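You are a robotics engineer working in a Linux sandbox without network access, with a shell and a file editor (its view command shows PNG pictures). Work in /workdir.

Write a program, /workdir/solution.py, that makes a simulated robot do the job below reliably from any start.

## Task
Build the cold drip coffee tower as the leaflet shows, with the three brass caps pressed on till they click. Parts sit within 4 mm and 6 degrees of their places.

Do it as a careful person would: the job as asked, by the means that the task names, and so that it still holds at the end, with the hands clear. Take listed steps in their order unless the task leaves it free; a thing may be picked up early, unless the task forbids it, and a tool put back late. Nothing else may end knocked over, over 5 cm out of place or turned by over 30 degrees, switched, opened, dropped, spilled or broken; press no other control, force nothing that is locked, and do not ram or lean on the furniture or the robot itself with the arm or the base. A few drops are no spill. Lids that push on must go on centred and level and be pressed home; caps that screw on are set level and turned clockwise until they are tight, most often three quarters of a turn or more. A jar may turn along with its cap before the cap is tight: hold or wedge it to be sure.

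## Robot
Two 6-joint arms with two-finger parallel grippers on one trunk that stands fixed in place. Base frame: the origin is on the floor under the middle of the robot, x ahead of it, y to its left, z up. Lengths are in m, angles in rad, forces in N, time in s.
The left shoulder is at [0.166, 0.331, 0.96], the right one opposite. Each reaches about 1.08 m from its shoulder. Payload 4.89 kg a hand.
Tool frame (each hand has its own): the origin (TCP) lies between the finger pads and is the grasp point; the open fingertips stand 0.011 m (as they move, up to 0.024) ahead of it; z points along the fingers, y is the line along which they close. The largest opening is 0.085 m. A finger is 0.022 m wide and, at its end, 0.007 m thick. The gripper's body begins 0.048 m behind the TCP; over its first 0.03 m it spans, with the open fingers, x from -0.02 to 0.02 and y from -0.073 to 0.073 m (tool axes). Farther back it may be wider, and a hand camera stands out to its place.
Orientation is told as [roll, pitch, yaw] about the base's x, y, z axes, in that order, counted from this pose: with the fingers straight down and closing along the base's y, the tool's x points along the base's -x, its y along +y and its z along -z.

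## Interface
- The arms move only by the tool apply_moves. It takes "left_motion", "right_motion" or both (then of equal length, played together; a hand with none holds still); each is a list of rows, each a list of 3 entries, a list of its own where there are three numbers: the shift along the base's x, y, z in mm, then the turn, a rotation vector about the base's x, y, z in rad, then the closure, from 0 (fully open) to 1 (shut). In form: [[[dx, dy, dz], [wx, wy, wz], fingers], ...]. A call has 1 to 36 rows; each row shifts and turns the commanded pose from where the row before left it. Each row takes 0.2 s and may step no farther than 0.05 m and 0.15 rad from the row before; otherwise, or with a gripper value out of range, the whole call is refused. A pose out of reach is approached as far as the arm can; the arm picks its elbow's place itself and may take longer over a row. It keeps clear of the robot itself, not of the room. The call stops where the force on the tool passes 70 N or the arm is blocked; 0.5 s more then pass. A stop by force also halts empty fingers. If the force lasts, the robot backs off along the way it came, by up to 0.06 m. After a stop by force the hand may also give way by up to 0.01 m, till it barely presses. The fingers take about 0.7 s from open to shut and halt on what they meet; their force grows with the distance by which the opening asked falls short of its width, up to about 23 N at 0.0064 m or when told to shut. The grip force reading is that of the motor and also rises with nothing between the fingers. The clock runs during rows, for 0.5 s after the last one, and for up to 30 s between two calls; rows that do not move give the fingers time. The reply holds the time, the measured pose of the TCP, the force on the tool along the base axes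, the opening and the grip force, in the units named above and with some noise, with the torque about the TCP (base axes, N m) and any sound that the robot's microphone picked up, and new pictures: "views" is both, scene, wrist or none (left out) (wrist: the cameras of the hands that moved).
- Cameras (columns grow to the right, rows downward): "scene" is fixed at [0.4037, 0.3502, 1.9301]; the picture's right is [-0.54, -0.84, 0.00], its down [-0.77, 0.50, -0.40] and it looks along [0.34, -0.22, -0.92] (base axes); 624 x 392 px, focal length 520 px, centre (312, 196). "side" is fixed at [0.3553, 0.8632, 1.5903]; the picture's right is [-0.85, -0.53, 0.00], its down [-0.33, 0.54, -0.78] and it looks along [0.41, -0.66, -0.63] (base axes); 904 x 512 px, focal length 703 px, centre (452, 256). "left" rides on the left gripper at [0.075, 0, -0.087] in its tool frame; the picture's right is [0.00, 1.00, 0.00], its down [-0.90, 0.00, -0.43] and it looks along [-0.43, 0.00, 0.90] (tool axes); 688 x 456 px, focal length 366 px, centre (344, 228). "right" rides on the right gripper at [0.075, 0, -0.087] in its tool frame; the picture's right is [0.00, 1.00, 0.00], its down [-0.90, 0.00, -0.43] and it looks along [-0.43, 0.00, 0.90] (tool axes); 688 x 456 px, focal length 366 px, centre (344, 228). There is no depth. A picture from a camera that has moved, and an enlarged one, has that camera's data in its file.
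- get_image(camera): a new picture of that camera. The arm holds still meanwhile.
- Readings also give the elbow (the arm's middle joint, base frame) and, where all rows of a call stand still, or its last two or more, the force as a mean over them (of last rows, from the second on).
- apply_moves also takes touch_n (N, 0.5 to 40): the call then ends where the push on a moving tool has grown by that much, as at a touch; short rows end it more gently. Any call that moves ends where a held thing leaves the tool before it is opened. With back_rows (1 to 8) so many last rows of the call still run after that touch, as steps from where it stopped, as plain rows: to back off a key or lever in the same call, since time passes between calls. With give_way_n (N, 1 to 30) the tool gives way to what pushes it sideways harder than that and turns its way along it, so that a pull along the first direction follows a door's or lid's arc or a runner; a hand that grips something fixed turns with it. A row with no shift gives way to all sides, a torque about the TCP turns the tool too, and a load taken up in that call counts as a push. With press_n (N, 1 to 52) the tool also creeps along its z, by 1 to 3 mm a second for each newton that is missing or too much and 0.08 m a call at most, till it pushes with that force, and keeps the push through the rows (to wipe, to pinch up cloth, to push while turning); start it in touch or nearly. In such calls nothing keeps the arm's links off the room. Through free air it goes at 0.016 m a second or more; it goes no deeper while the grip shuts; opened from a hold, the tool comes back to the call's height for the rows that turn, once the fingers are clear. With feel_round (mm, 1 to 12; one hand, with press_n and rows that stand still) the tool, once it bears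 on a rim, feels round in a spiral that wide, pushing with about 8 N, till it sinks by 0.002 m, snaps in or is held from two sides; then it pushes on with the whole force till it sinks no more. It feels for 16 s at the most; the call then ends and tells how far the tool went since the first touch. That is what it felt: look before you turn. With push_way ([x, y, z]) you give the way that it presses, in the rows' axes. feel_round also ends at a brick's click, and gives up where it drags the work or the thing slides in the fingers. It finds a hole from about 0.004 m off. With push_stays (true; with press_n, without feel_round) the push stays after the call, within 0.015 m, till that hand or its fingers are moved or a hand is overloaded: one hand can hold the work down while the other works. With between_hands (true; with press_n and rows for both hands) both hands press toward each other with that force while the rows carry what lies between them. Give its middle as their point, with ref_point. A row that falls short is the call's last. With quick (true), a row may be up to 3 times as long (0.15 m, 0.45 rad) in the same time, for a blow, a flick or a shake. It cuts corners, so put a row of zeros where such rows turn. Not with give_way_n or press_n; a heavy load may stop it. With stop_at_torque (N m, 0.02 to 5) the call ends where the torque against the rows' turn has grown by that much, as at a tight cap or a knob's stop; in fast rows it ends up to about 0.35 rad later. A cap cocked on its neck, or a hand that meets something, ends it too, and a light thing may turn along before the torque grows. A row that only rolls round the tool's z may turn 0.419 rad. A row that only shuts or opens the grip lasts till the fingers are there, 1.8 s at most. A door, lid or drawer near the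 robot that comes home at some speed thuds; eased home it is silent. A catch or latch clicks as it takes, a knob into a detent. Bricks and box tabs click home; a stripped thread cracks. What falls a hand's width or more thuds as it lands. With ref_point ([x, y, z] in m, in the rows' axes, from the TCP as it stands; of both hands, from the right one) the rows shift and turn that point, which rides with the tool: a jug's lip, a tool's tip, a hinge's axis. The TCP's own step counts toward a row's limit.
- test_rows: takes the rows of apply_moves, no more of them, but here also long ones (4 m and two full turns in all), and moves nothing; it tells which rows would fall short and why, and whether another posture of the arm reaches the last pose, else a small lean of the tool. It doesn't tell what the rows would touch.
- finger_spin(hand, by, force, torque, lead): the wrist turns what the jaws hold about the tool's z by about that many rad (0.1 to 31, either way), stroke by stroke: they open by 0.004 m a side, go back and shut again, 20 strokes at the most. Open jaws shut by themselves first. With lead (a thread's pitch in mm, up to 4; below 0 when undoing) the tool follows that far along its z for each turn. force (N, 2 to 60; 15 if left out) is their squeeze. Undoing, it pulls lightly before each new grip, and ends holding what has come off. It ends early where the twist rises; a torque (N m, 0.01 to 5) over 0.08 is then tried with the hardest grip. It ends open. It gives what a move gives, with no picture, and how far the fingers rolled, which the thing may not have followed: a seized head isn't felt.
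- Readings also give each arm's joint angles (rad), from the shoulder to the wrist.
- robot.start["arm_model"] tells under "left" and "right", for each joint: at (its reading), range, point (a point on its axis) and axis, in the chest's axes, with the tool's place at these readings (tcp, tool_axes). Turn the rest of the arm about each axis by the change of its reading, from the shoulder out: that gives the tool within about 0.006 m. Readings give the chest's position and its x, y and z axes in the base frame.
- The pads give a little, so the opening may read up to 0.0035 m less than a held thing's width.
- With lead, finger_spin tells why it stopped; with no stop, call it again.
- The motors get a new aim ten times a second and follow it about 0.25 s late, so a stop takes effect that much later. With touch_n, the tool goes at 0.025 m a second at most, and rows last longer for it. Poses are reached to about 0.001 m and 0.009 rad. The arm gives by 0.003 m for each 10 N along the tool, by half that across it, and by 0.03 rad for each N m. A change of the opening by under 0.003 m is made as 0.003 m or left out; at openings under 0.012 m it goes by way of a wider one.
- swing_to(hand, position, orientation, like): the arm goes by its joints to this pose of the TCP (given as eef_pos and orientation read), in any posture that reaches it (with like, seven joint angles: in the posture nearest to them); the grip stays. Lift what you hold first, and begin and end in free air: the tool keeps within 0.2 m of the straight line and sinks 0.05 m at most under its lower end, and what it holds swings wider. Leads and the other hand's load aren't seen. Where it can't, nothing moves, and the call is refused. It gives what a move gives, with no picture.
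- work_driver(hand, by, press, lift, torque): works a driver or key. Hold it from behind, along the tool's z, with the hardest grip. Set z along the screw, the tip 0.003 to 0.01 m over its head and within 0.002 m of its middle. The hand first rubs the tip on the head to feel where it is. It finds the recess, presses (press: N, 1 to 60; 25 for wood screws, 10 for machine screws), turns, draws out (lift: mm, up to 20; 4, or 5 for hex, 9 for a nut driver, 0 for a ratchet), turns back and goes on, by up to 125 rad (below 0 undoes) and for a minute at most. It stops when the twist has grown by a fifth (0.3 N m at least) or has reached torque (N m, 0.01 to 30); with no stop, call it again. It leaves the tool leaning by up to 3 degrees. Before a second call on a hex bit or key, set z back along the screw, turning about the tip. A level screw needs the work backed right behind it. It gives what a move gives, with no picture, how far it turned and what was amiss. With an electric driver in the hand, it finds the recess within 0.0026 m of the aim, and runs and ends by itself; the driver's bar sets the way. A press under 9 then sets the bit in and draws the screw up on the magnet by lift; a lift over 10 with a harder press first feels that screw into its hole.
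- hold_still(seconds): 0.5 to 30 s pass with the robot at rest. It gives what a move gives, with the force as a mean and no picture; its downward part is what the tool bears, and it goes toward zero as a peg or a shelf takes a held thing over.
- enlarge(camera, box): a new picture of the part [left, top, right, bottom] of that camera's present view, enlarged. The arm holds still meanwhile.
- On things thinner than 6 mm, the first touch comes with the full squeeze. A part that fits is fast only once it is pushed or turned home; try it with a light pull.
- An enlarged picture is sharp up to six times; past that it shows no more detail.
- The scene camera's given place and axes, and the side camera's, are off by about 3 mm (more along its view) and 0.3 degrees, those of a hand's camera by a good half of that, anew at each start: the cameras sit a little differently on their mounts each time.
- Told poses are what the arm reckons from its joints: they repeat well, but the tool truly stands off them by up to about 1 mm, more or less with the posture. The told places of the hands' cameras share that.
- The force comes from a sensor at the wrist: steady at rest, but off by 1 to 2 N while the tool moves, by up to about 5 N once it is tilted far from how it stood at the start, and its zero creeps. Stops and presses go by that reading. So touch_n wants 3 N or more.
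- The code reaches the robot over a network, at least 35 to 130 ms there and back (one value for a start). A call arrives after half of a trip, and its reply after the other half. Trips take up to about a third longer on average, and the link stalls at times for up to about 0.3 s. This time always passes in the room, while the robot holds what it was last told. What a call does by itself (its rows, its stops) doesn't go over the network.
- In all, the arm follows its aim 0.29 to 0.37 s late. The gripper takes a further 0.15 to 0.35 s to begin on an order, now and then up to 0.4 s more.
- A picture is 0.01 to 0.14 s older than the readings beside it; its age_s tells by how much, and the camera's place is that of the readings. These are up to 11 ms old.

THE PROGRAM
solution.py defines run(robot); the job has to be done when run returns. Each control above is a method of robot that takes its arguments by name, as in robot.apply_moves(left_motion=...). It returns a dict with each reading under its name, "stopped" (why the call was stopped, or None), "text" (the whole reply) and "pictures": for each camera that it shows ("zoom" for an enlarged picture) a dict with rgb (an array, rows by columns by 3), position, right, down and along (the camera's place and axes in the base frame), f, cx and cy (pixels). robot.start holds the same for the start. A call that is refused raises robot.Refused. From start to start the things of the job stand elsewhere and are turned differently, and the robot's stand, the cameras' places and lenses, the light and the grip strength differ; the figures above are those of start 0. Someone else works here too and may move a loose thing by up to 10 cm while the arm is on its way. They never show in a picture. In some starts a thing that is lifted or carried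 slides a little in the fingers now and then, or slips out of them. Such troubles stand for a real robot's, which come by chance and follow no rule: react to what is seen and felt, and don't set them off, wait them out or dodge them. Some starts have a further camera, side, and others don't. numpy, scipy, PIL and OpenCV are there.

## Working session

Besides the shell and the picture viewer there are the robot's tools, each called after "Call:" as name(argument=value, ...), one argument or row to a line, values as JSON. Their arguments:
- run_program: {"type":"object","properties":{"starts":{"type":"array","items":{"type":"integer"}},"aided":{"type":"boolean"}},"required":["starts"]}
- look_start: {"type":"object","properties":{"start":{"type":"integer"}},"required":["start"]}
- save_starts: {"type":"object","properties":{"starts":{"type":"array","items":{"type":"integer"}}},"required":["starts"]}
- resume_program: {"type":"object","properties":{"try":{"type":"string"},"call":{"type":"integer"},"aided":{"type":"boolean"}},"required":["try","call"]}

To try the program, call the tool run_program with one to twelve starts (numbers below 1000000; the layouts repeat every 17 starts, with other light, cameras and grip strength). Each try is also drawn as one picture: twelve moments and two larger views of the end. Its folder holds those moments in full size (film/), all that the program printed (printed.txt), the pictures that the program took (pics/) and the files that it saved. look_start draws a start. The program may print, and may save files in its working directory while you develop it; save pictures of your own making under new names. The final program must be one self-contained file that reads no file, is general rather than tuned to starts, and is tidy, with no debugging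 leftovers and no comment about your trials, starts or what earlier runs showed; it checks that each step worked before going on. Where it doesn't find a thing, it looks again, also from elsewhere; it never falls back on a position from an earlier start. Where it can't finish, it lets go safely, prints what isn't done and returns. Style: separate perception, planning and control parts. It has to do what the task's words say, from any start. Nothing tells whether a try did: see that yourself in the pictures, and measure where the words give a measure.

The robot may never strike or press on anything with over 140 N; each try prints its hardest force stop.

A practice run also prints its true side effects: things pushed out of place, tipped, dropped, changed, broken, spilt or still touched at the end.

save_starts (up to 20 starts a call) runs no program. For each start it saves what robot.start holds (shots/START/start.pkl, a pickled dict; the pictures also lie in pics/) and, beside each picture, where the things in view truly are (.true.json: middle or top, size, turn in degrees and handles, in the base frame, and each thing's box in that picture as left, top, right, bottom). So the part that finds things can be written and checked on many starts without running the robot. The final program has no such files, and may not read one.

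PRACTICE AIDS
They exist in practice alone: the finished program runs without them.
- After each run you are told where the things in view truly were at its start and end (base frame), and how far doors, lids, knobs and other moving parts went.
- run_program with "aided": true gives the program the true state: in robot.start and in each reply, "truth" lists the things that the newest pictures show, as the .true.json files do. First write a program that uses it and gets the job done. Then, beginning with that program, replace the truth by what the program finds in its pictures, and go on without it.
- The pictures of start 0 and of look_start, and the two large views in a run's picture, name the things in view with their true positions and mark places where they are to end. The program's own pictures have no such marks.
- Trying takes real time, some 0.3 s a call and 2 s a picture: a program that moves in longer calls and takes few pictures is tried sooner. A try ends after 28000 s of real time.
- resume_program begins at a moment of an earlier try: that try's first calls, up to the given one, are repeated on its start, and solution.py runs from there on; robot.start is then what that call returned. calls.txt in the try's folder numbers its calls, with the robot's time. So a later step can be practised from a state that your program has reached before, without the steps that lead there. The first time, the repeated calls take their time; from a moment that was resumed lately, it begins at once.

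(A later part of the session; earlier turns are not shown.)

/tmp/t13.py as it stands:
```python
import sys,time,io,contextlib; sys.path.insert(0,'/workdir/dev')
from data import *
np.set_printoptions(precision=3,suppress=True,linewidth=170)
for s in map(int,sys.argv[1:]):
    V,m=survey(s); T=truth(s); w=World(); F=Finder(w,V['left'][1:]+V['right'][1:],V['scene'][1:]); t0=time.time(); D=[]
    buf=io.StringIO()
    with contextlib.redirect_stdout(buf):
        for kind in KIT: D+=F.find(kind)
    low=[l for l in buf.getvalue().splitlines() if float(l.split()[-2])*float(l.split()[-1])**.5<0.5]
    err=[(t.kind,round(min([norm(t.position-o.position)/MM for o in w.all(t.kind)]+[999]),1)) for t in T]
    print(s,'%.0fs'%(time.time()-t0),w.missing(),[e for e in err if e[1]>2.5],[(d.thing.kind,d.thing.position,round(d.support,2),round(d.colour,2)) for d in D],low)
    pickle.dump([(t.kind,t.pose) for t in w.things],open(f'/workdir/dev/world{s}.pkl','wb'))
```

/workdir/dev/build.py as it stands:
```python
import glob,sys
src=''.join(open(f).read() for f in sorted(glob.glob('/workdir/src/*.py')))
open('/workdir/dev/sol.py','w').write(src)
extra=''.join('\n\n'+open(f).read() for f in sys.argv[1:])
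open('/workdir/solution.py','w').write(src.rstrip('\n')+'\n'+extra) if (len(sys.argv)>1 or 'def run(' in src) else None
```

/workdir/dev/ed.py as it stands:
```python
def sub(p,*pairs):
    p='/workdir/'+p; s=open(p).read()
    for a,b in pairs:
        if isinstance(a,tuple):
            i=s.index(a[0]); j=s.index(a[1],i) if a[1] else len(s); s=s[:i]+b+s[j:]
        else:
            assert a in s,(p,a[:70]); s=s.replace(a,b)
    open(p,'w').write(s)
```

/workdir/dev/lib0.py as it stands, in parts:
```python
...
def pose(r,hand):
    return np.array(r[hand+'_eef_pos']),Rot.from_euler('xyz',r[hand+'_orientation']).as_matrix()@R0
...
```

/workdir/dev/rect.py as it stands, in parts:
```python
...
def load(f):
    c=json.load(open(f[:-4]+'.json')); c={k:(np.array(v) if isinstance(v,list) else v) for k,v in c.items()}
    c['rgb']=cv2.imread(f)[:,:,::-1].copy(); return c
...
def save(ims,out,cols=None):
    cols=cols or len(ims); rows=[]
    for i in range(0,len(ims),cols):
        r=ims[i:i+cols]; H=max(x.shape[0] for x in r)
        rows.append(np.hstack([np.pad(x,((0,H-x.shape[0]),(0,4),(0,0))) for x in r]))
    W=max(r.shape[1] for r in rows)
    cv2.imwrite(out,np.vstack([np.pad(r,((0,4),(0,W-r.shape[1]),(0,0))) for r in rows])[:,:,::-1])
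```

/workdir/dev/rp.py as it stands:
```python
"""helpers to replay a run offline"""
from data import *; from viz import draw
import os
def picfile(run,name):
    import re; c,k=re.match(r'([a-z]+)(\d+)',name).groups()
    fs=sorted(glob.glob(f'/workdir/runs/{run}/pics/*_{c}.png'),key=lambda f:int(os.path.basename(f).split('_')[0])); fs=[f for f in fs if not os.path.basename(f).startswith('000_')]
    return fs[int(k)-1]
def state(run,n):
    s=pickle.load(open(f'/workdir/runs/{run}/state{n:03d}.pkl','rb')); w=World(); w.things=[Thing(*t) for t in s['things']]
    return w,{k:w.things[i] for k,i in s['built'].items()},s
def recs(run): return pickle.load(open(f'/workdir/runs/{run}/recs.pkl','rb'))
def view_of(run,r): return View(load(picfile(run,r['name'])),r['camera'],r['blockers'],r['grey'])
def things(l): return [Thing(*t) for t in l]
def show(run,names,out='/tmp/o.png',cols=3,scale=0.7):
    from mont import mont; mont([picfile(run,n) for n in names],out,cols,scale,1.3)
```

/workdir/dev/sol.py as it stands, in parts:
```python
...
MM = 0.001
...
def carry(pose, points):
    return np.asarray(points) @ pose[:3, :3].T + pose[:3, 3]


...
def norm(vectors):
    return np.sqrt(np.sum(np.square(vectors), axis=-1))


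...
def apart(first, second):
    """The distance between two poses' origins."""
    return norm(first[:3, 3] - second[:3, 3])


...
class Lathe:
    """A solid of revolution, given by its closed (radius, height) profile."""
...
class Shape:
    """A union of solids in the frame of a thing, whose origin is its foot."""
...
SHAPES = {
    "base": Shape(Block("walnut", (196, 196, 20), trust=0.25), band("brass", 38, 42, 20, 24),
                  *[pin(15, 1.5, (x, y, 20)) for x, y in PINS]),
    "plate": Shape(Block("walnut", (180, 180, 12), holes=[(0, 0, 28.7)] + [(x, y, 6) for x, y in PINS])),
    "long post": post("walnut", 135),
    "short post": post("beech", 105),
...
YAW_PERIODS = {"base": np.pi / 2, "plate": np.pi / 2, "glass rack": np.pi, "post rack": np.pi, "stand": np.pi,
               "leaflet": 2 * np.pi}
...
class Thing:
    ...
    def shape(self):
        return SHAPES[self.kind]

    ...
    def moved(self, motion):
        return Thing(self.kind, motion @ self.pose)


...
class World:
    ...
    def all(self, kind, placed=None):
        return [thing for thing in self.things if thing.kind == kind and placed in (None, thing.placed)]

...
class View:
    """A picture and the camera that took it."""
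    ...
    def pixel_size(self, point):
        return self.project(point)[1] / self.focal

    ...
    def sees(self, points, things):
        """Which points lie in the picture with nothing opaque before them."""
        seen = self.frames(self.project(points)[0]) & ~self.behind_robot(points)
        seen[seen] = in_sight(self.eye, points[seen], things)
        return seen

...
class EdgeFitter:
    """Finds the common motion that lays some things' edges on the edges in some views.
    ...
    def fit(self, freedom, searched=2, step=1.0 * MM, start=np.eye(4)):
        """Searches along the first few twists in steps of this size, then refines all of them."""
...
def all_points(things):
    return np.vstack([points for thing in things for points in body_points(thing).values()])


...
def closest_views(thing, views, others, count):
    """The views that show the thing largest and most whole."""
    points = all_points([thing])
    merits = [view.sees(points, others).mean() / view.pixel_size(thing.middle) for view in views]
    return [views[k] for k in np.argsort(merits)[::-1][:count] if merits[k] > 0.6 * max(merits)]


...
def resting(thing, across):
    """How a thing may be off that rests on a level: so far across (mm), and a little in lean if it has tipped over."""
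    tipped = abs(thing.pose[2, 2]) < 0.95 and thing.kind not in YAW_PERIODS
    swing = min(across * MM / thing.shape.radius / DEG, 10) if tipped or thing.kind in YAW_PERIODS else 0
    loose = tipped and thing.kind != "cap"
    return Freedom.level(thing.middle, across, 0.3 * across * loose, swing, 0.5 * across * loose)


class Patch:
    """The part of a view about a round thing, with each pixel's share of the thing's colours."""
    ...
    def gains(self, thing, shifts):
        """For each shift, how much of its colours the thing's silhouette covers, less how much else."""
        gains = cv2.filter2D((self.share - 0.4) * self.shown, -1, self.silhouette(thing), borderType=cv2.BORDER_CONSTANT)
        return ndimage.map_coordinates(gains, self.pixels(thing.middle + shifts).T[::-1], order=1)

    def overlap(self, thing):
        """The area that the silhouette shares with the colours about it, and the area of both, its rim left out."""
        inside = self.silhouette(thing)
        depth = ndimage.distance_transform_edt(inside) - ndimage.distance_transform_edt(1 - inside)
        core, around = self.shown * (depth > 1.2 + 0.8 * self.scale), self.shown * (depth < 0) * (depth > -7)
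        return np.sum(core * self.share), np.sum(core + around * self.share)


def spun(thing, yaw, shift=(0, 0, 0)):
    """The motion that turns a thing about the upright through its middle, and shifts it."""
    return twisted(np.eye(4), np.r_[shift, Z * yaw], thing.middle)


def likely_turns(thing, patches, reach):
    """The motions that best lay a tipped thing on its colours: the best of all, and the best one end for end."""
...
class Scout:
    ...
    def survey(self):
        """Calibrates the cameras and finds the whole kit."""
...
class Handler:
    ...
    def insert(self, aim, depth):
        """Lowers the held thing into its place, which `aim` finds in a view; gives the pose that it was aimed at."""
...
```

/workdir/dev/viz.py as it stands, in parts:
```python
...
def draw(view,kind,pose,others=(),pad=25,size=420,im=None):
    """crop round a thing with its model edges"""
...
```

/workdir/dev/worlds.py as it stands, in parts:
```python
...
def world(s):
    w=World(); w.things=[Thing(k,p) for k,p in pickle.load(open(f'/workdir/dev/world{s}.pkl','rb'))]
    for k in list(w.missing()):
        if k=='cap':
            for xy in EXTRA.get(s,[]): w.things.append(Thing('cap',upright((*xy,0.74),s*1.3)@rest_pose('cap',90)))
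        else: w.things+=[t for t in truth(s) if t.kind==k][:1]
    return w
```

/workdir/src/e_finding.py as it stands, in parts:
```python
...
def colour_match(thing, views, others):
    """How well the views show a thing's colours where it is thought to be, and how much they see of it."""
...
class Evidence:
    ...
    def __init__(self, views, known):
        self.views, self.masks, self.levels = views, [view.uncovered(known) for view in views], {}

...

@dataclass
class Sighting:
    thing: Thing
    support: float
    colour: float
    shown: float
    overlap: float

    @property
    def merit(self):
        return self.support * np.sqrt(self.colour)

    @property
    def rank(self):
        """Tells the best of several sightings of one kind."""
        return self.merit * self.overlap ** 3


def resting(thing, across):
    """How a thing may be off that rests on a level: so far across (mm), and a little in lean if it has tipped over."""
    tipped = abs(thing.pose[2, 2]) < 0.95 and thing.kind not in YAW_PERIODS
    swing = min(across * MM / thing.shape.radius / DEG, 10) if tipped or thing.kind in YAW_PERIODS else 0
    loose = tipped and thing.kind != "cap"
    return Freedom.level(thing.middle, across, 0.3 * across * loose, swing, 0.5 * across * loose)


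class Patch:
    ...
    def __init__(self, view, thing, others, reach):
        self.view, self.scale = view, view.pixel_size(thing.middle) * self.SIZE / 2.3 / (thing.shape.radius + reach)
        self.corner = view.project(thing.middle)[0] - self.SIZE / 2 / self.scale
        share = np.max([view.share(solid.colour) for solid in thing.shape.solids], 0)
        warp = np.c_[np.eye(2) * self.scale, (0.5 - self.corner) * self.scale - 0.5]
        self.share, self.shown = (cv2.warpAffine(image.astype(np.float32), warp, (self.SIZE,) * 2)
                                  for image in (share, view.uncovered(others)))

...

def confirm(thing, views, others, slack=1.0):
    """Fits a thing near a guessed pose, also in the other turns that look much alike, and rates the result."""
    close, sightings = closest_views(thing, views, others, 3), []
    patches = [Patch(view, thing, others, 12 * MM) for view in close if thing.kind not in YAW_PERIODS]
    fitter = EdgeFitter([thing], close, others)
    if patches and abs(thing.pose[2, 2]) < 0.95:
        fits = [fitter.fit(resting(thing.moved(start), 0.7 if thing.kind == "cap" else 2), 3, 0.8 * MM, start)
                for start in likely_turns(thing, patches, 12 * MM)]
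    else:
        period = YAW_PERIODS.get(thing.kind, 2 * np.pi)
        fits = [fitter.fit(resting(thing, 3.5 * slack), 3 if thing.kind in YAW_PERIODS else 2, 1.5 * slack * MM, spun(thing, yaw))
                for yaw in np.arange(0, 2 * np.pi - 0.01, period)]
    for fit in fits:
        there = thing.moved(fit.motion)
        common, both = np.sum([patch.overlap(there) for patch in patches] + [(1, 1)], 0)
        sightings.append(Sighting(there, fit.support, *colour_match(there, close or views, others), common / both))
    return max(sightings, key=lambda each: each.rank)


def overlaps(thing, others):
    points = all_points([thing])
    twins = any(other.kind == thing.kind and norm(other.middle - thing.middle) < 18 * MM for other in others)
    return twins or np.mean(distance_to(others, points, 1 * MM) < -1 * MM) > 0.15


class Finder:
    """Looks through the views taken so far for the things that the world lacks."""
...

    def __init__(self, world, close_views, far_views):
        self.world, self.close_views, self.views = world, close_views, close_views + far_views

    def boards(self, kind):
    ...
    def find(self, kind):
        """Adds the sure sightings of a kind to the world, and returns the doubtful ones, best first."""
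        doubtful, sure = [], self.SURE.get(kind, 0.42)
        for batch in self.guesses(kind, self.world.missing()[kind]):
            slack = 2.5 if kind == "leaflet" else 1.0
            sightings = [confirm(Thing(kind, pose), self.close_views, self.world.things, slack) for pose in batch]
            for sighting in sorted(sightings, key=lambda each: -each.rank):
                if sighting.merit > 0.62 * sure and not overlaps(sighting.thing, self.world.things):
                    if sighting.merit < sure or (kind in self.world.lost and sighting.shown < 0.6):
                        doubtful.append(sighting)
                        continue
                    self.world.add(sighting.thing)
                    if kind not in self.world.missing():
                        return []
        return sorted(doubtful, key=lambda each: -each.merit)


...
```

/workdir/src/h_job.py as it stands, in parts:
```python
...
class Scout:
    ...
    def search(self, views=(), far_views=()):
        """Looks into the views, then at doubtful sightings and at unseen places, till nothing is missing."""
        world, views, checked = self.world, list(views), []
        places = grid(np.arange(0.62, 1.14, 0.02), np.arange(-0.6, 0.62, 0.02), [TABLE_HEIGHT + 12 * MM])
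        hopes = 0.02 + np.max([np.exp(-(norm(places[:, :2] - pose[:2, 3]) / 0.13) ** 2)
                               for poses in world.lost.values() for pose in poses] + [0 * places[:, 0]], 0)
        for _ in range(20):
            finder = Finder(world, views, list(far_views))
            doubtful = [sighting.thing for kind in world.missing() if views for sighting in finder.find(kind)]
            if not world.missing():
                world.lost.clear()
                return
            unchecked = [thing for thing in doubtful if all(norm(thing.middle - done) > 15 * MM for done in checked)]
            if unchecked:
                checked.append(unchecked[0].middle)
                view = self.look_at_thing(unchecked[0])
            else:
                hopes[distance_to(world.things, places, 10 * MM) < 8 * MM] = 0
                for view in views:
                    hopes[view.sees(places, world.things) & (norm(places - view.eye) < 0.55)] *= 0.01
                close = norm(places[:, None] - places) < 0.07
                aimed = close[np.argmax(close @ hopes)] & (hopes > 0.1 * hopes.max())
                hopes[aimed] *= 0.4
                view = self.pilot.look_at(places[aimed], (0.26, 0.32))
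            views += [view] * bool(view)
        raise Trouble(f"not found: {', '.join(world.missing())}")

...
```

View /tmp/o.png

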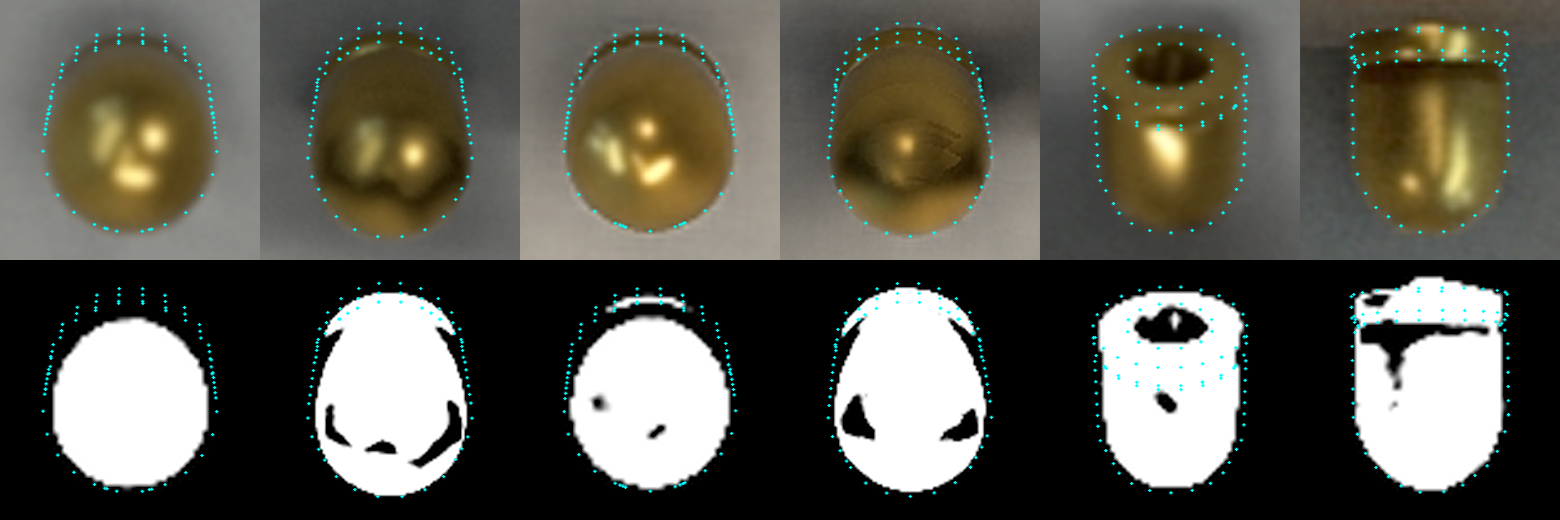

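```bash
cd /workdir && mkdir -p /tmp/wbak && cp dev/world*.pkl /tmp/wbak/ && (OMP_NUM_THREADS=1 python /tmp/t13.py 0 1 2 3 4 5 6 7 8 > /tmp/a.txt 2>&1 & OMP_NUM_THREADS=1 python /tmp/t13.py 9 10 11 12 13 14 15 16 > /tmp/b.txt 2>&1; wait); cat /tmp/a.txt /tmp/b.txt | cut -c1-260
cd dev; python - <<'E'
import pickle
from sol import *
for s in range(17):
    a=[p for k,p in pickle.load(open(f'/tmp/wbak/world{s}.pkl','rb')) if k=='cap']; b=[p for k,p in pickle.load(open(f'world{s}.pkl','rb')) if k=='cap']
    out=[]
    for p in b:
        q=min(a,key=lambda q:apart(p,q)); out.append('%.0f/%.0f'%(apart(p,q)/MM,np.degrees(np.arccos(min(1,p[:3,2]@q[:3,2])))))
    print(s,len(a),len(b),out,end='; ')
E
```

```text
0 15s {} [] [] []
1 14s {} [] [] []
2 14s {} [('stopper', np.float64(2.6))] [] []
3 13s {} [] [] []
4 14s {} [] [] []
5 12s {'needle': 1, 'spreader': 1} [('spreader', 999)] [('spreader', array([ 1.024, -0.396,  0.74 ]), np.float64(0.56), np.float64(0.45))] []
6 14s {'needle': 1} [] [] []
7 13s {} [('spreader', np.float64(2.6)), ('chamber', np.float64(2.8))] [] []
8 12s {'cap': 1} [('funnel', np.float64(2.9)), ('chamber', np.float64(2.9)), ('globe', np.float64(3.0))] [('cap', array([ 0.817, -0.167,  0.751]), np.float64(0.37), np.float64(0.73))] []
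9 16s {'needle': 1} [] [] []
10 14s {'needle': 1} [] [('needle', array([ 0.95 , -0.414,  0.746]), np.float64(0.54), np.float64(0.58))] []
11 14s {'needle': 1, 'cap': 1} [] [('needle', array([ 0.95 , -0.416,  0.746]), np.float64(0.66), np.float64(0.35))] []
12 14s {'needle': 1, 'cap': 1} [] [('cap', array([ 0.855, -0.245,  0.751]), np.float64(0.43), np.float64(0.62))] []
13 15s {} [] [] []
14 11s {} [] [] []
15 14s {'needle': 1} [] [('needle', array([ 0.949, -0.414,  0.746]), np.float64(0.49), np.float64(0.39))] []
16 14s {'carafe': 1, 'cap': 1} [('plate', np.float64(2.9)), ('carafe', 999)] [('carafe', array([ 0.648, -0.169,  0.74 ]), np.float64(0.51), np.float64(0.58)), ('cap', array([ 0.849, -0.061,  0.751]), np.float64(0.35), np.float64(0.62))] []
0 3 3 ['1/3', '0/2', '0/0']; 1 3 3 ['0/0', '1/5', '1/5']; 2 3 3 ['1/4', '2/7', '2/8']; 3 3 3 ['0/2', '0/0', '1/6']; 4 2 3 ['1/1', '1/3', '212/126']; 5 3 3 ['1/4', '0/2', '1/0']; 6 2 3 ['166/34', '25/172', '1/3']; 7 3 3 ['0/2', '1/2', '0/1']; 8 2 2 ['3/3', '1/5']; 9 3 3 ['2/7', '1/2', '21/172']; 10 3 3 ['2/9', '1/3', '1/1']; 11 2 2 ['1/4', '1/0']; 12 3 2 ['2/11', '1/5']; 13 3 3 ['1/6', '1/3', '0/3']; 14 3 3 ['1/2', '1/2', '0/2']; 15 3 3 ['1/2', '1/2', '1/5']; 16 1 2 ['1/3', '315/65']; 
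```

```bash
cd /workdir && cat > /tmp/t33.py <<'E'
import sys; sys.path.insert(0,'/workdir/dev')
from rp import *
rows=[]
for s,k in [(6,1),(9,2),(2,2),(10,0),(12,0)]:
    V,m=survey(s); views=V['left'][1:]+V['right'][1:]
    a=[p for kk,p in pickle.load(open(f'/tmp/wbak/world{s}.pkl','rb')) if kk=='cap']; W=things(pickle.load(open(f'/workdir/dev/world{s}.pkl','rb')))
    th=[t for t in W if t.kind=='cap'][k]; o=[t for t in W if t is not th]; q=min(a,key=lambda q:norm(carry(q,th.shape.middle)-th.middle))
    cl=closest_views(th,views,o,3); ims=[draw(v,'cap',P,o,size=200) for P in (th.pose,q) for v in (cl+cl+cl)[:3]]
    rows.append(np.hstack(ims)); print(s,th.middle,len(cl))
from PIL import Image
Image.fromarray(np.vstack(rows)).save('/tmp/o.png')
E
python /tmp/t33.py
```

```text
6 [ 0.86772938 -0.19209102  0.751     ] 3
9 [ 0.65427837 -0.15459183  0.751     ] 1
2 [0.66498808 0.00946328 0.751     ] 2
10 [ 0.64761983 -0.46149618  0.751     ] 1
12 [ 0.72870004 -0.41056902  0.751     ] 3
```

View /tmp/o.png

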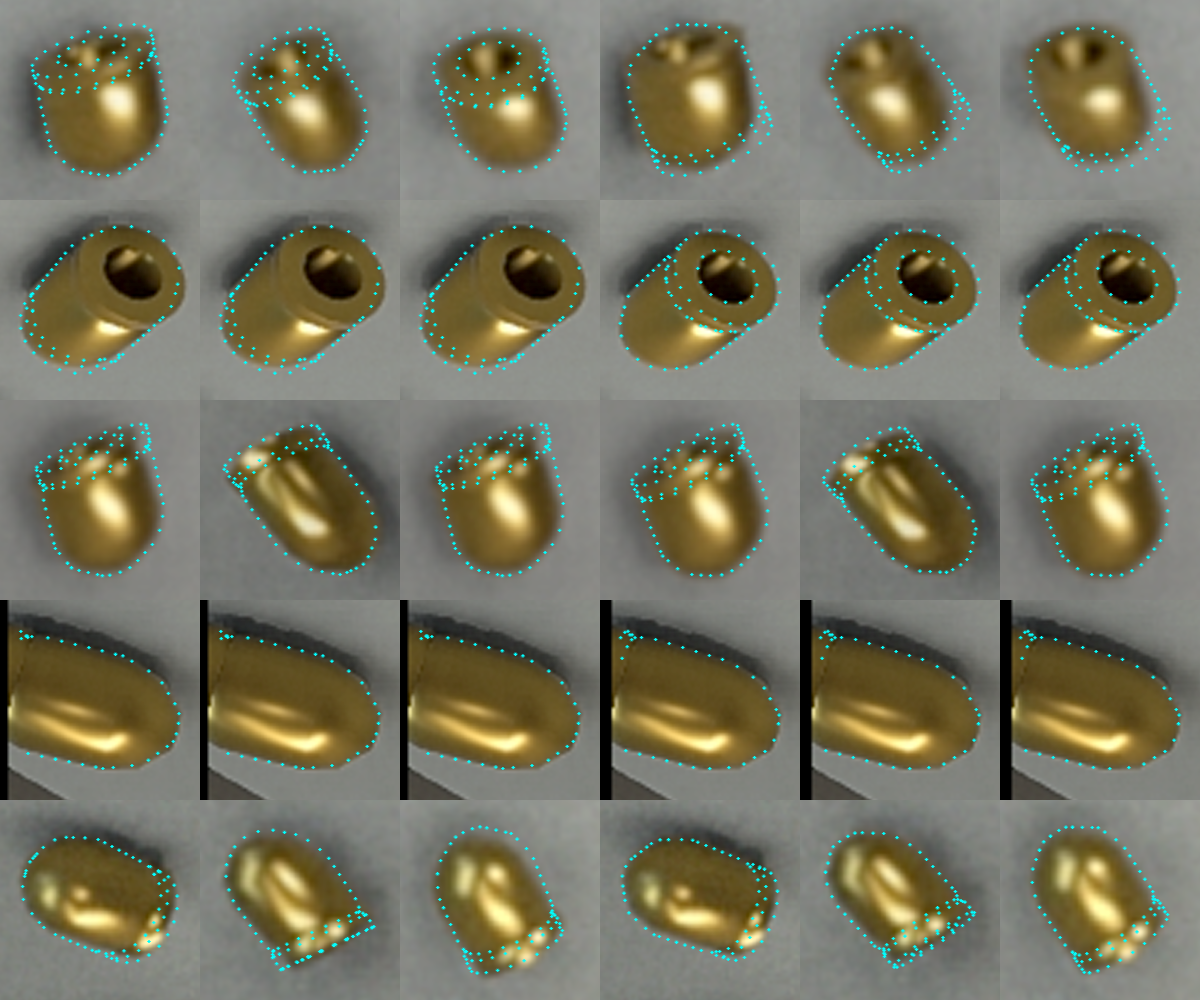

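```bash
cd /workdir && cat > /tmp/mkcapset.py <<'E'
import sys; sys.path.insert(0,'/workdir/dev')
from rp import *
S=[]
def pack(v,T,o,tag):
    S.append((tag,dict(v.picture,rgb=cv2.imencode('.png',v.rgb)[1]),v.camera,v.blockers,v.grey,T,[(t.kind,t.pose) for t in o]))
for s in range(17):
    V,m=survey(s); views=V['left'][1:]+V['right'][1:]
    W=things(pickle.load(open(f'/workdir/dev/world{s}.pkl' if s!=9 else '/tmp/wbak/world9.pkl','rb')))
    for th in [t for t in W if t.kind=='cap']:
        o=[t for t in W if t is not th]
        for k,v in enumerate(views):
            if v.sees(all_points([th]),o).mean()>0.85 and v.pixel_size(th.middle)<1.15*MM: pack(v,th.pose,o,f's{s}v{k}')
for run in ['016_start1','016_start2','016_start0','015_start10','015_start9']:
  R=recs(run)
  for i,r in enumerate(R):
    if r['parts'][0][0]=='cap' and r['tag'].startswith('pre') and abs(r['parts'][0][1][2,2])<0.1:
        g=[q for q in R[i:] if q['tag']=='grasp'][:1]
        if g and norm(things(g[0]['parts'])[0].middle-things(r['parts'])[0].middle)<8*MM: pack(view_of(run,r),g[0]['motion']@g[0]['parts'][0][1],things(r['others']),run+r['name'])
pickle.dump(S,open('/workdir/dev/capset.pkl','wb')); print(len(S))
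E
python /tmp/mkcapset.py; cat > /tmp/t34.py <<'E'
import sys; sys.path.insert(0,'/workdir/dev')
from rp import *
import sol
if len(sys.argv)>1: SHAPES['cap']=Shape(Lathe("brass", [(0, 17), (6.2, 17), (6.2, 0), (11, 0), (11, 18),(8.8, 23.5), (3.5, 27.5), (0, 28)]))
rows=[]
for tag,pic,cam,bl,grey,T,o in pickle.load(open('/workdir/dev/capset.pkl','rb')):
    v=View(dict(pic,rgb=cv2.imdecode(pic['rgb'],1)),cam,bl,grey); o=things(o); true=Thing('cap',T)
    th=true.moved(spun(true,1.0,(0.003,-0.003,0))); P=[Patch(v,th,o,12*MM)]; F=EdgeFitter([th],[v],o); alt=[]
    for st in likely_turns(th,P,12*MM):
        f=F.fit(resting(th.moved(st),1.0),3,0.8*MM,st); t=th.moved(f.motion); c,b=P[0].overlap(t)
        alt.append((np.degrees(np.arccos(min(1,t.pose[:3,2]@T[:3,2]))),f.support,f.seen,c/b,P[0].gains(t,np.zeros((1,3)))[0]))
    rows.append((tag,np.array(alt)))
pickle.dump(rows,open('/tmp/rows%d.pkl'%len(sys.argv),'wb'))
for name,f in dict(first=lambda a:-np.arange(2),sup=lambda a:a[:,1],rank=lambda a:a[:,1]*a[:,3]**3,found=lambda a:a[:,1]*a[:,2],f2=lambda a:(a[:,1]-0.3)*a[:,2],f3=lambda a:a[:,1]*a[:,2]**.5*a[:,3]**3,f4=lambda a:a[:,1]*a[:,2]*a[:,3]**3,f5=lambda a:a[:,1]*a[:,2]**.5*a[:,4]**3,f6=lambda a:a[:,1]*a[:,2]*a[:,4]**5).items():
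    e=np.array([a[np.argmax(f(a)),0] for _,a in rows]); print(name,(e>30).sum(),len(e),'med %.1f p90 %.1f'%(np.median(e[e<30]),np.percentile(e[e<30],90)),[t for (t,_),x in zip(rows,e) if x>30][:8])
E
(OMP_NUM_THREADS=1 python /tmp/t34.py > /tmp/a.txt 2>&1 & OMP_NUM_THREADS=1 python /tmp/t34.py x > /tmp/b.txt 2>&1; wait); cat /tmp/a.txt /tmp/b.txt
```

```text
133
first 21 133 med 3.0 p90 13.8 ['s1v4', 's1v7', 's2v1', 's2v4', 's2v6', 's3v7', 's4v7', 's6v6']
sup 11 133 med 2.4 p90 12.9 ['s2v5', 's3v7', 's4v1', 's4v4', 's6v6', 's6v4', 's11v5', 's13v4']
rank 9 133 med 2.5 p90 12.7 ['s2v5', 's3v7', 's4v4', 's6v6', 's6v4', 's11v5', 's13v4', 's14v1']
found 10 133 med 2.6 p90 13.0 ['s1v1', 's2v5', 's6v6', 's6v4', 's10v0', 's11v5', 's12v7', 's15v7']
f2 11 133 med 2.5 p90 12.9 ['s2v5', 's3v7', 's4v1', 's4v4', 's6v6', 's6v4', 's11v5', 's13v4']
f3 7 133 med 2.7 p90 13.1 ['s2v5', 's6v6', 's6v4', 's11v5', 's14v1', 's15v7', 's16v7']
f4 5 133 med 2.7 p90 13.7 ['s6v6', 's6v4', 's12v7', 's15v7', 's16v7']
f5 9 133 med 2.4 p90 12.7 ['s1v4', 's2v4', 's3v7', 's5v4', 's6v6', 's6v4', 's9v5', 's11v5']
f6 29 133 med 2.7 p90 13.1 ['s1v4', 's2v4', 's3v7', 's4v5', 's4v6', 's5v4', 's5v1', 's5v3']
first 21 133 med 3.0 p90 13.2 ['s1v4', 's1v7', 's2v1', 's2v4', 's2v6', 's3v7', 's4v7', 's6v6']
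sup 19 133 med 2.6 p90 12.3 ['s1v4', 's1v7', 's2v5', 's2v5', 's3v7', 's4v5', 's6v6', 's6v6']
rank 14 133 med 2.6 p90 12.3 ['s1v4', 's2v5', 's2v5', 's4v5', 's6v6', 's6v6', 's6v4', 's6v7']
found 17 133 med 2.6 p90 13.1 ['s2v4', 's5v7', 's5v4', 's6v6', 's6v6', 's6v1', 's7v7', 's10v7']
f2 11 133 med 2.6 p90 12.3 ['s1v4', 's2v5', 's2v5', 's6v6', 's6v6', 's6v4', 's11v5', 's12v7']
f3 6 133 med 2.6 p90 13.0 ['s1v4', 's2v5', 's6v6', 's6v6', 's6v4', 's12v7']
f4 10 133 med 2.7 p90 13.1 ['s2v4', 's5v7', 's6v6', 's6v6', 's7v7', 's10v7', 's12v7', 's14v7']
f5 15 133 med 2.6 p90 13.2 ['s2v4', 's5v4', 's5v3', 's6v6', 's9v5', 's9v0', 's9v1', 's9v3']
f6 28 133 med 2.6 p90 13.3 ['s2v1', 's2v4', 's4v5', 's5v5', 's5v4', 's5v1', 's5v3', 's6v6']
```

```bash
cd /workdir && cat > /tmp/t35.py <<'E'
import sys; sys.path.insert(0,'/workdir/dev')
from rp import *
S=pickle.load(open('/workdir/dev/capset.pkl','rb'))
px=np.array([((T[:3,3]-cam[:3,3])@cam[:3,2])/pic['f']/MM for tag,pic,cam,bl,grey,T,o in S])
for n in (1,2):
  rows=pickle.load(open(f'/tmp/rows{n}.pkl','rb'))
  for name,f in dict(rank=lambda a:a[:,1]*a[:,3]**3,f3=lambda a:a[:,1]*a[:,2]**.5*a[:,3]**3,f4=lambda a:a[:,1]*a[:,2]*a[:,3]**3,f7=lambda a:a[:,1]*a[:,2]**.75*a[:,3]**3).items():
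    m=np.array([f(a)[a[:,0].argmin()]/f(a)[a[:,0].argmax()] for _,a in rows]); e=np.array([a[:,0].min() for _,a in rows])
    c=px<0.72
    print(n,name,c.sum(),np.sort(m[c])[:8].round(2),'median',np.median(m[c]).round(2),'yaw err',np.percentile(e[c],[50,90,100]).round(1),'| far',np.sort(m[~c])[:10].round(2))
print([(rows[k][0],px[k].round(2)) for k in np.argsort(np.where(c,m,9))[:6]])
E
python /tmp/t35.py
```

```text
1 rank 23 [1.31 1.49 1.61 1.65 1.72 2.11 2.22 2.26] median 2.63 yaw err [1.  1.5 6.7] | far [0.68 0.77 0.82 0.85 0.86 0.91 0.92 0.95 1.   1.01]
1 f3 23 [1.45 1.6  1.72 1.8  1.9  2.21 2.28 2.42] median 2.55 yaw err [1.  1.5 6.7] | far [0.78 0.88 0.91 0.96 0.98 0.99 1.05 1.05 1.06 1.08]
1 f4 23 [1.28 1.92 1.95 1.98 1.99 2.01 2.09 2.09] median 2.41 yaw err [1.  1.5 6.7] | far [0.88 0.89 0.95 0.97 1.01 1.02 1.03 1.07 1.1  1.1 ]
1 f7 23 [1.36 1.77 1.85 1.9  1.99 2.06 2.12 2.25] median 2.54 yaw err [1.  1.5 6.7] | far [0.83 0.94 0.94 0.97 1.01 1.02 1.03 1.05 1.09 1.12]
2 rank 23 [1.05 1.3  1.44 1.54 1.72 1.75 1.75 1.8 ] median 2.31 yaw err [0.8 5.  6.5] | far [0.66 0.73 0.8  0.82 0.84 0.85 0.87 0.89 0.92 0.96]
2 f3 23 [1.24 1.5  1.56 1.78 1.8  1.81 1.97 2.18] median 2.22 yaw err [0.8 5.  6.5] | far [0.8  0.88 0.96 0.97 1.01 1.02 1.04 1.05 1.07 1.09]
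2 f4 23 [1.24 1.45 1.47 1.74 1.77 1.82 1.84 1.86] median 2.26 yaw err [0.8 5.  6.5] | far [0.85 0.88 0.93 0.96 0.97 0.97 0.97 0.99 1.   1.01]
2 f7 23 [1.35 1.36 1.61 1.7  1.94 1.94 1.97 1.98] median 2.33 yaw err [0.8 5.  6.5] | far [0.88 0.95 0.97 1.   1.05 1.05 1.05 1.06 1.08 1.09]
[('s13v7', np.float64(0.61)), ('016_start0right26', np.float64(0.63)), ('016_start0right21', np.float64(0.63)), ('s9v7', np.float64(0.57)), ('016_start2right35', np.float64(0.56)), ('016_start2right31', np.float64(0.48))]/tmp/t35.py:8: RuntimeWarning: invalid value encountered in scalar divide
  m=np.array([f(a)[a[:,0].argmin()]/f(a)[a[:,0].argmax()] for _,a in rows]); e=np.array([a[:,0].min() for _,a in rows])
```

```bash
cd /workdir && cat > /tmp/p4.py <<'E'
import sys; sys.path.insert(0,'/workdir/dev')
from ed import sub
sub('src/e_finding.py',
(('''@dataclass
class Sighting:''','''def resting('''),'''@dataclass
class Sighting:
    """A thing as some views show it: how well its edges, its colours and its silhouette agree with them."""
    thing: Thing
    support: float
    colour: float
    overlap: float
    distinct: bool

    @property
    def merit(self):
        return self.support * np.sqrt(self.colour)

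    @property
    def rank(self):
        """Tells the best of several sightings of one kind."""
        return self.merit * self.overlap ** 3


'''),
(('''def confirm(thing, views''','''def overlaps('''),'''def confirm(thing, views, others, slack=1.0):
    """Fits a thing near a guessed pose, also in the other turns that look much alike, and rates the result."""
    close, board = closest_views(thing, views, others, 3), thing.kind in YAW_PERIODS
    patches = [Patch(view, thing, others, 12 * MM) for view in close if not board]
    fitter, tipped = EdgeFitter([thing], close, others), bool(patches) and abs(thing.pose[2, 2]) < 0.95
    if tipped:
        fits = [fitter.fit(resting(thing.moved(start), 1 if thing.kind == "cap" else 2), 3, 0.8 * MM, start)
                for start in likely_turns(thing, patches, 12 * MM)]
    else:
        fits = [fitter.fit(resting(thing, 3.5 * slack), 2 + board, 1.5 * slack * MM, spun(thing, yaw))
                for yaw in np.arange(0, 2 * np.pi - 0.01, YAW_PERIODS.get(thing.kind, 2 * np.pi))]
    overlaps = [np.divide(*np.sum([patch.overlap(thing.moved(fit.motion)) for patch in patches] + [(1, 1)], 0))
                for fit in fits]
    scores = [fit.support * fit.seen ** (0.7 * tipped) * overlap ** 3 for fit, overlap in zip(fits, overlaps)]
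    best = int(np.argmax(scores))
    thing = thing.moved(fits[best].motion)
    colour, shown = colour_match(thing, close or views, others)
    distinct = shown > 0.6 and not (tipped and max(scores) < 1.4 * min(scores))
    return Sighting(thing, fits[best].support, colour, overlaps[best], distinct)


'''),
('def overlaps(thing, others):','def collides(thing, others):'),
('not overlaps(sighting.thing','not collides(sighting.thing'),
('''    def __init__(self, world, close_views, far_views):
        self.world, self.close_views, self.views = world, close_views, close_views + far_views
''','''    def __init__(self, world, close_views, far_views, checked=()):
        self.world, self.close_views, self.views = world, close_views, close_views + far_views
        self.checked = checked

    def was_checked(self, thing):
        return any(norm(thing.middle - place) < 15 * MM for place in self.checked)
'''),
('''                    if sighting.merit < sure or (kind in self.world.lost and sighting.shown < 0.6):''',
'''                    settled = sighting.distinct or self.was_checked(sighting.thing)
                    if sighting.merit < sure or not (settled or kind not in ("cap", *self.world.lost)):'''))
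sub('src/h_job.py',
('''finder = Finder(world, views, list(far_views))''','''finder = Finder(world, views, list(far_views), checked)'''),
('''if all(norm(thing.middle - done) > 15 * MM for done in checked)]''','''if not finder.was_checked(thing)]'''))
E
python /tmp/p4.py && python dev/build.py dev/dbg.py && (OMP_NUM_THREADS=1 python /tmp/t13.py 0 2 6 > /tmp/a.txt 2>&1 & OMP_NUM_THREADS=1 python /tmp/t13.py 9 10 12 > /tmp/b.txt 2>&1; wait); cat /tmp/a.txt /tmp/b.txt | cut -c1-360; cp /tmp/wbak/world{0,2,9,10,12}.pkl dev/
```

```text
0 15s {} [] [] []
2 16s {} [('stopper', np.float64(2.6))] [] []
6 15s {'needle': 1, 'cap': 2} [] [('cap', array([ 0.855, -0.198,  0.751]), np.float64(0.58), np.float64(0.91)), ('cap', array([ 1.009, -0.086,  0.751]), np.float64(0.53), np.float64(0.63))] []
9 15s {'needle': 1, 'cap': 1} [] [('cap', array([ 0.668, -0.154,  0.751]), np.float64(0.59), np.float64(0.78))] []
10 15s {'needle': 1} [] [('needle', array([ 0.95 , -0.414,  0.746]), np.float64(0.54), np.float64(0.58))] []
12 15s {'needle': 1, 'cap': 1} [] [('cap', array([ 0.855, -0.245,  0.751]), np.float64(0.44), np.float64(0.59))] []
```

Call:
run_program(
  starts=[2,6,7,8],
  aided=true,
)

```text
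start 2: the program ran to its end; ended at 911 s after 371 calls; force stops 0; side effects: none; picture: runs/019_start2/film.png
truly, at the start (base frame, m): tower base middle [0.812, 0.005, 0.757], turned -175.0 degrees; long post middle [0.775, 0.44, 0.831], turned -90.0 degrees; short post middle [0.775, 0.38, 0.816], turned -90.0 degrees; long post middle [0.835, 0.44, 0.831], turned -90.0 degrees; short post middle [0.835, 0.38, 0.816], turned -90.0 degrees; long post middle [0.895, 0.44, 0.831], turned -90.0 degrees; short post middle [0.895, 0.38, 0.816], turned -90.0 degrees; tower plate middle [0.75, 0.22, 0.771], turned -90.0 degrees; tower plate middle [0.96, 0.22, 0.771], turned 90.0 degrees; carafe middle [0.716, -0.236, 0.781], turned -109.0 degrees; drip funnel middle [0.95, -0.4, 0.808], turned -90.0 degrees; coffee chamber middle [0.849, -0.23, 0.78], turned -97.0 degrees; filter sieve middle [0.818, -0.488, 0.771], turned 169.0 degrees; drip spreader middle [0.85, -0.399, 0.752], turned 71.0 degrees; water globe middle [0.95, -0.215, 0.833], turned -90.0 degrees; globe stopper middle [0.695, -0.479, 0.749], turned 76.0 degrees
truly, at the end (base frame, m): tower base middle [0.812, 0.005, 0.757], turned -175.0 degrees; long post middle [0.876, 0.076, 0.841], turned -105.0 degrees; short post middle [0.876, 0.076, 0.973], turned -120.0 degrees; long post middle [0.818, -0.068, 0.841], turned -60.0 degrees; short post middle [0.817, -0.068, 0.973], turned -115.0 degrees; long post middle [0.736, 0.064, 0.841], turned -80.0 degrees; short post middle [0.736, 0.064, 0.973], turned -110.0 degrees; tower plate middle [0.811, 0.004, 0.901], turned -175.0 degrees; tower plate middle [0.812, 0.005, 1.018], turned -175.0 degrees; carafe middle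 [0.812, 0.005, 0.801], turned -89.0 degrees; drip funnel middle [0.812, 0.005, 0.836], turned -41.0 degrees; coffee chamber middle [0.811, 0.004, 0.902], turned -77.0 degrees; filter sieve middle [0.811, 0.003, 0.923], turned -157.0 degrees; drip spreader middle [0.811, 0.004, 0.959], turned 106.0 degrees; water globe middle [0.95, -0.215, 0.833], turned -90.0 degrees; globe stopper middle [0.695, -0.479, 0.749], turned 76.0 degrees
Setback: the globe isn't where it was
Setback: the globe isn't where it was
Setback: the globe isn't where it was
Setback: the globe isn't where it was
Setback: the globe isn't where it was
Setback: the globe isn't where it was
Setback: the globe isn't where it was
Setback: the globe isn't where it was
Giving up: the globe couldn't be built in.  Not done: globe, stopper, needle.
built 16 t=911

start 6: the program ran to its end; ended at 968 s after 414 calls; force stops 0; side effects: none; picture: runs/019_start6/film.png
truly, at the start (base frame, m): tower base middle [0.849, -0.039, 0.757], turned -83.0 degrees; long post middle [0.775, 0.44, 0.831], turned -90.0 degrees; short post middle [0.775, 0.38, 0.816], turned -90.0 degrees; long post middle [0.835, 0.44, 0.831], turned -90.0 degrees; short post middle [0.835, 0.38, 0.816], turned -90.0 degrees; long post middle [0.895, 0.44, 0.831], turned -90.0 degrees; short post middle [0.895, 0.38, 0.816], turned -90.0 degrees; tower plate middle [0.75, 0.22, 0.771], turned -90.0 degrees; tower plate middle [0.96, 0.22, 0.771], turned 90.0 degrees; carafe middle [0.858, -0.518, 0.781], turned 77.0 degrees; drip funnel middle [0.95, -0.4, 0.808], turned -90.0 degrees; coffee chamber middle [0.85, -0.402, 0.78], turned 24.0 degrees; filter sieve middle [0.752, -0.277, 0.771], turned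 -79.0 degrees; drip spreader middle [0.652, -0.226, 0.752], turned -166.0 degrees; water globe middle [0.95, -0.215, 0.833], turned -90.0 degrees; globe stopper middle [0.722, -0.386, 0.749], turned -155.0 degrees
truly, at the end (base frame, m): tower base middle [0.849, -0.039, 0.757], turned -83.0 degrees; long post middle [0.922, -0.03, 0.841], turned -125.0 degrees; short post middle [0.921, -0.03, 0.973], turned -125.0 degrees; long post middle [0.792, -0.117, 0.841], turned -90.0 degrees; short post middle [0.792, -0.117, 0.973], turned -120.0 degrees; long post middle [0.775, 0.022, 0.841], turned -80.0 degrees; short post middle [0.775, 0.022, 0.973], turned -110.0 degrees; tower plate middle [0.848, -0.039, 0.901], turned -83.0 degrees; tower plate middle [0.849, -0.039, 1.018], turned -83.0 degrees; carafe middle [0.85, -0.039, 0.801], turned 109.0 degrees; drip funnel middle [0.85, -0.038, 0.836], turned -45.0 degrees; coffee chamber middle [0.848, -0.039, 0.902], turned 55.0 degrees; filter sieve middle [0.848, -0.039, 0.923], turned -63.0 degrees; drip spreader middle [0.848, -0.038, 0.959], turned -151.0 degrees; water globe middle [0.95, -0.215, 0.833], turned -90.0 degrees; globe stopper middle [0.722, -0.386, 0.749], turned -155.0 degrees
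Setback: the carafe isn't between the fingers
Setback: the cap can't be put there as it is held
Setback: the globe isn't where it was
Setback: the globe isn't where it was
Setback: the globe isn't where it was
Setback: the globe isn't where it was
Setback: the globe isn't where it was
Setback: the globe isn't where it was
Setback: the globe isn't where it was
Setback: the globe isn't where it was
Giving up: the globe couldn't be built in.  Not done: globe, stopper, needle.
built 16 t=968

start 7: the program ran to its end; ended at 804 s after 354 calls; force stops 0; side effects: none; picture: runs/019_start7/film.png
truly, at the start (base frame, m): tower base middle [0.873, -0.066, 0.757], turned -75.0 degrees; long post middle [0.775, 0.39, 0.831], turned -90.0 degrees; short post middle [0.775, 0.33, 0.816], turned -90.0 degrees; long post middle [0.835, 0.39, 0.831], turned -90.0 degrees; short post middle [0.835, 0.33, 0.816], turned -90.0 degrees; long post middle [0.895, 0.39, 0.831], turned -90.0 degrees; short post middle [0.895, 0.33, 0.816], turned -90.0 degrees; tower plate middle [0.75, 0.17, 0.771], turned -90.0 degrees; tower plate middle [0.96, 0.17, 0.771], turned 90.0 degrees; carafe middle [0.839, -0.286, 0.781], turned -114.0 degrees; drip funnel middle [0.95, -0.45, 0.808], turned -90.0 degrees; coffee chamber middle [1.07, -0.444, 0.78], turned 18.0 degrees; filter sieve middle [0.831, -0.475, 0.771], turned 170.0 degrees; drip spreader middle [0.837, -0.57, 0.752], turned 34.0 degrees; water globe middle [0.95, -0.265, 0.833], turned -90.0 degrees; globe stopper middle [0.633, -0.366, 0.749], turned -141.0 degrees
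truly, at the end (base frame, m): tower base middle [0.873, -0.066, 0.757], turned -75.0 degrees; long post middle [0.944, -0.047, 0.841], turned -115.0 degrees; short post middle [0.944, -0.047, 0.973], turned -110.0 degrees; long post middle [0.828, -0.151, 0.841], turned -90.0 degrees; short post middle [0.828, -0.151, 0.973], turned -121.0 degrees; long post middle [0.791, -0.016, 0.841], turned -80.0 degrees; short post middle [0.792, -0.016, 0.973], turned -110.0 degrees; tower plate middle [0.873, -0.067, 0.901], turned -75.0 degrees; tower plate middle [0.874, -0.066, 1.018], turned -75.0 degrees; carafe middle [0.875, -0.066, 0.801], turned -99.0 degrees; drip funnel middle [0.876, -0.065, 0.836], turned -45.0 degrees; coffee chamber middle [0.874, -0.067, 0.902], turned 48.0 degrees; filter sieve middle [0.875, -0.066, 0.923], turned -159.0 degrees; drip spreader middle [0.875, -0.066, 0.959], turned 65.0 degrees; water globe middle [0.874, -0.067, 1.051], turned -74.0 degrees; globe stopper middle [0.875, -0.066, 1.113], turned -106.0 degrees
built 19 t=804

start 8: the program ran to its end; ended at 817 s after 345 calls; force stops 0; side effects: none; picture: runs/019_start8/film.png
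truly, at the start (base frame, m): tower base middle [0.858, 0.055, 0.757], turned -97.0 degrees; long post middle [0.775, 0.49, 0.831], turned -90.0 degrees; short post middle [0.775, 0.43, 0.816], turned -90.0 degrees; long post middle [0.835, 0.49, 0.831], turned -90.0 degrees; short post middle [0.835, 0.43, 0.816], turned -90.0 degrees; long post middle [0.895, 0.49, 0.831], turned -90.0 degrees; short post middle [0.895, 0.43, 0.816], turned -90.0 degrees; tower plate middle [0.75, 0.27, 0.771], turned -90.0 degrees; tower plate middle [0.96, 0.27, 0.771], turned 90.0 degrees; carafe middle [0.806, -0.237, 0.781], turned -65.0 degrees; drip funnel middle [0.95, -0.35, 0.808], turned -90.0 degrees; coffee chamber middle [0.95, -0.265, 0.801], turned -90.0 degrees; filter sieve middle [0.931, -0.478, 0.771], turned -131.0 degrees; drip spreader middle [0.682, -0.307, 0.752], turned 56.0 degrees; water globe middle [0.95, -0.165, 0.833], turned -90.0 degrees; globe stopper middle [0.827, -0.364, 0.749], turned 142.0 degrees
truly, at the end (base frame, m): tower base middle [0.858, 0.055, 0.757], turned -97.0 degrees; long post middle [0.925, -0.015, 0.841], turned -110.0 degrees; short post middle [0.924, -0.015, 0.973], turned -124.0 degrees; long post middle [0.863, 0.128, 0.841], turned -70.0 degrees; short post middle [0.863, 0.128, 0.973], turned -116.0 degrees; long post middle [0.785, -0.007, 0.841], turned -80.0 degrees; short post middle [0.785, -0.007, 0.973], turned -125.0 degrees; tower plate middle [0.859, 0.055, 0.901], turned -3.0 degrees; tower plate middle [0.858, 0.055, 1.018], turned -3.0 degrees; carafe middle [0.859, 0.055, 0.801], turned -45.0 degrees; drip funnel middle [0.859, 0.056, 0.836], turned -35.0 degrees; coffee chamber middle [0.859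, 0.055, 0.902], turned -100.0 degrees; filter sieve middle [0.86, 0.055, 0.923], turned 174.0 degrees; drip spreader middle [0.86, 0.055, 0.959], turned 86.0 degrees; water globe middle [0.95, -0.165, 0.833], turned -90.0 degrees; globe stopper middle [0.827, -0.364, 0.749], turned 142.0 degrees
Setback: the globe isn't where it was
Setback: the globe isn't where it was
Setback: the globe isn't where it was
Setback: the globe isn't where it was
Setback: the globe isn't where it was
Setback: the globe isn't where it was
Setback: the globe isn't where it was
Setback: the globe isn't where it was
Giving up: the globe couldn't be built in.  Not done: globe, stopper, needle.
built 16 t=816
```

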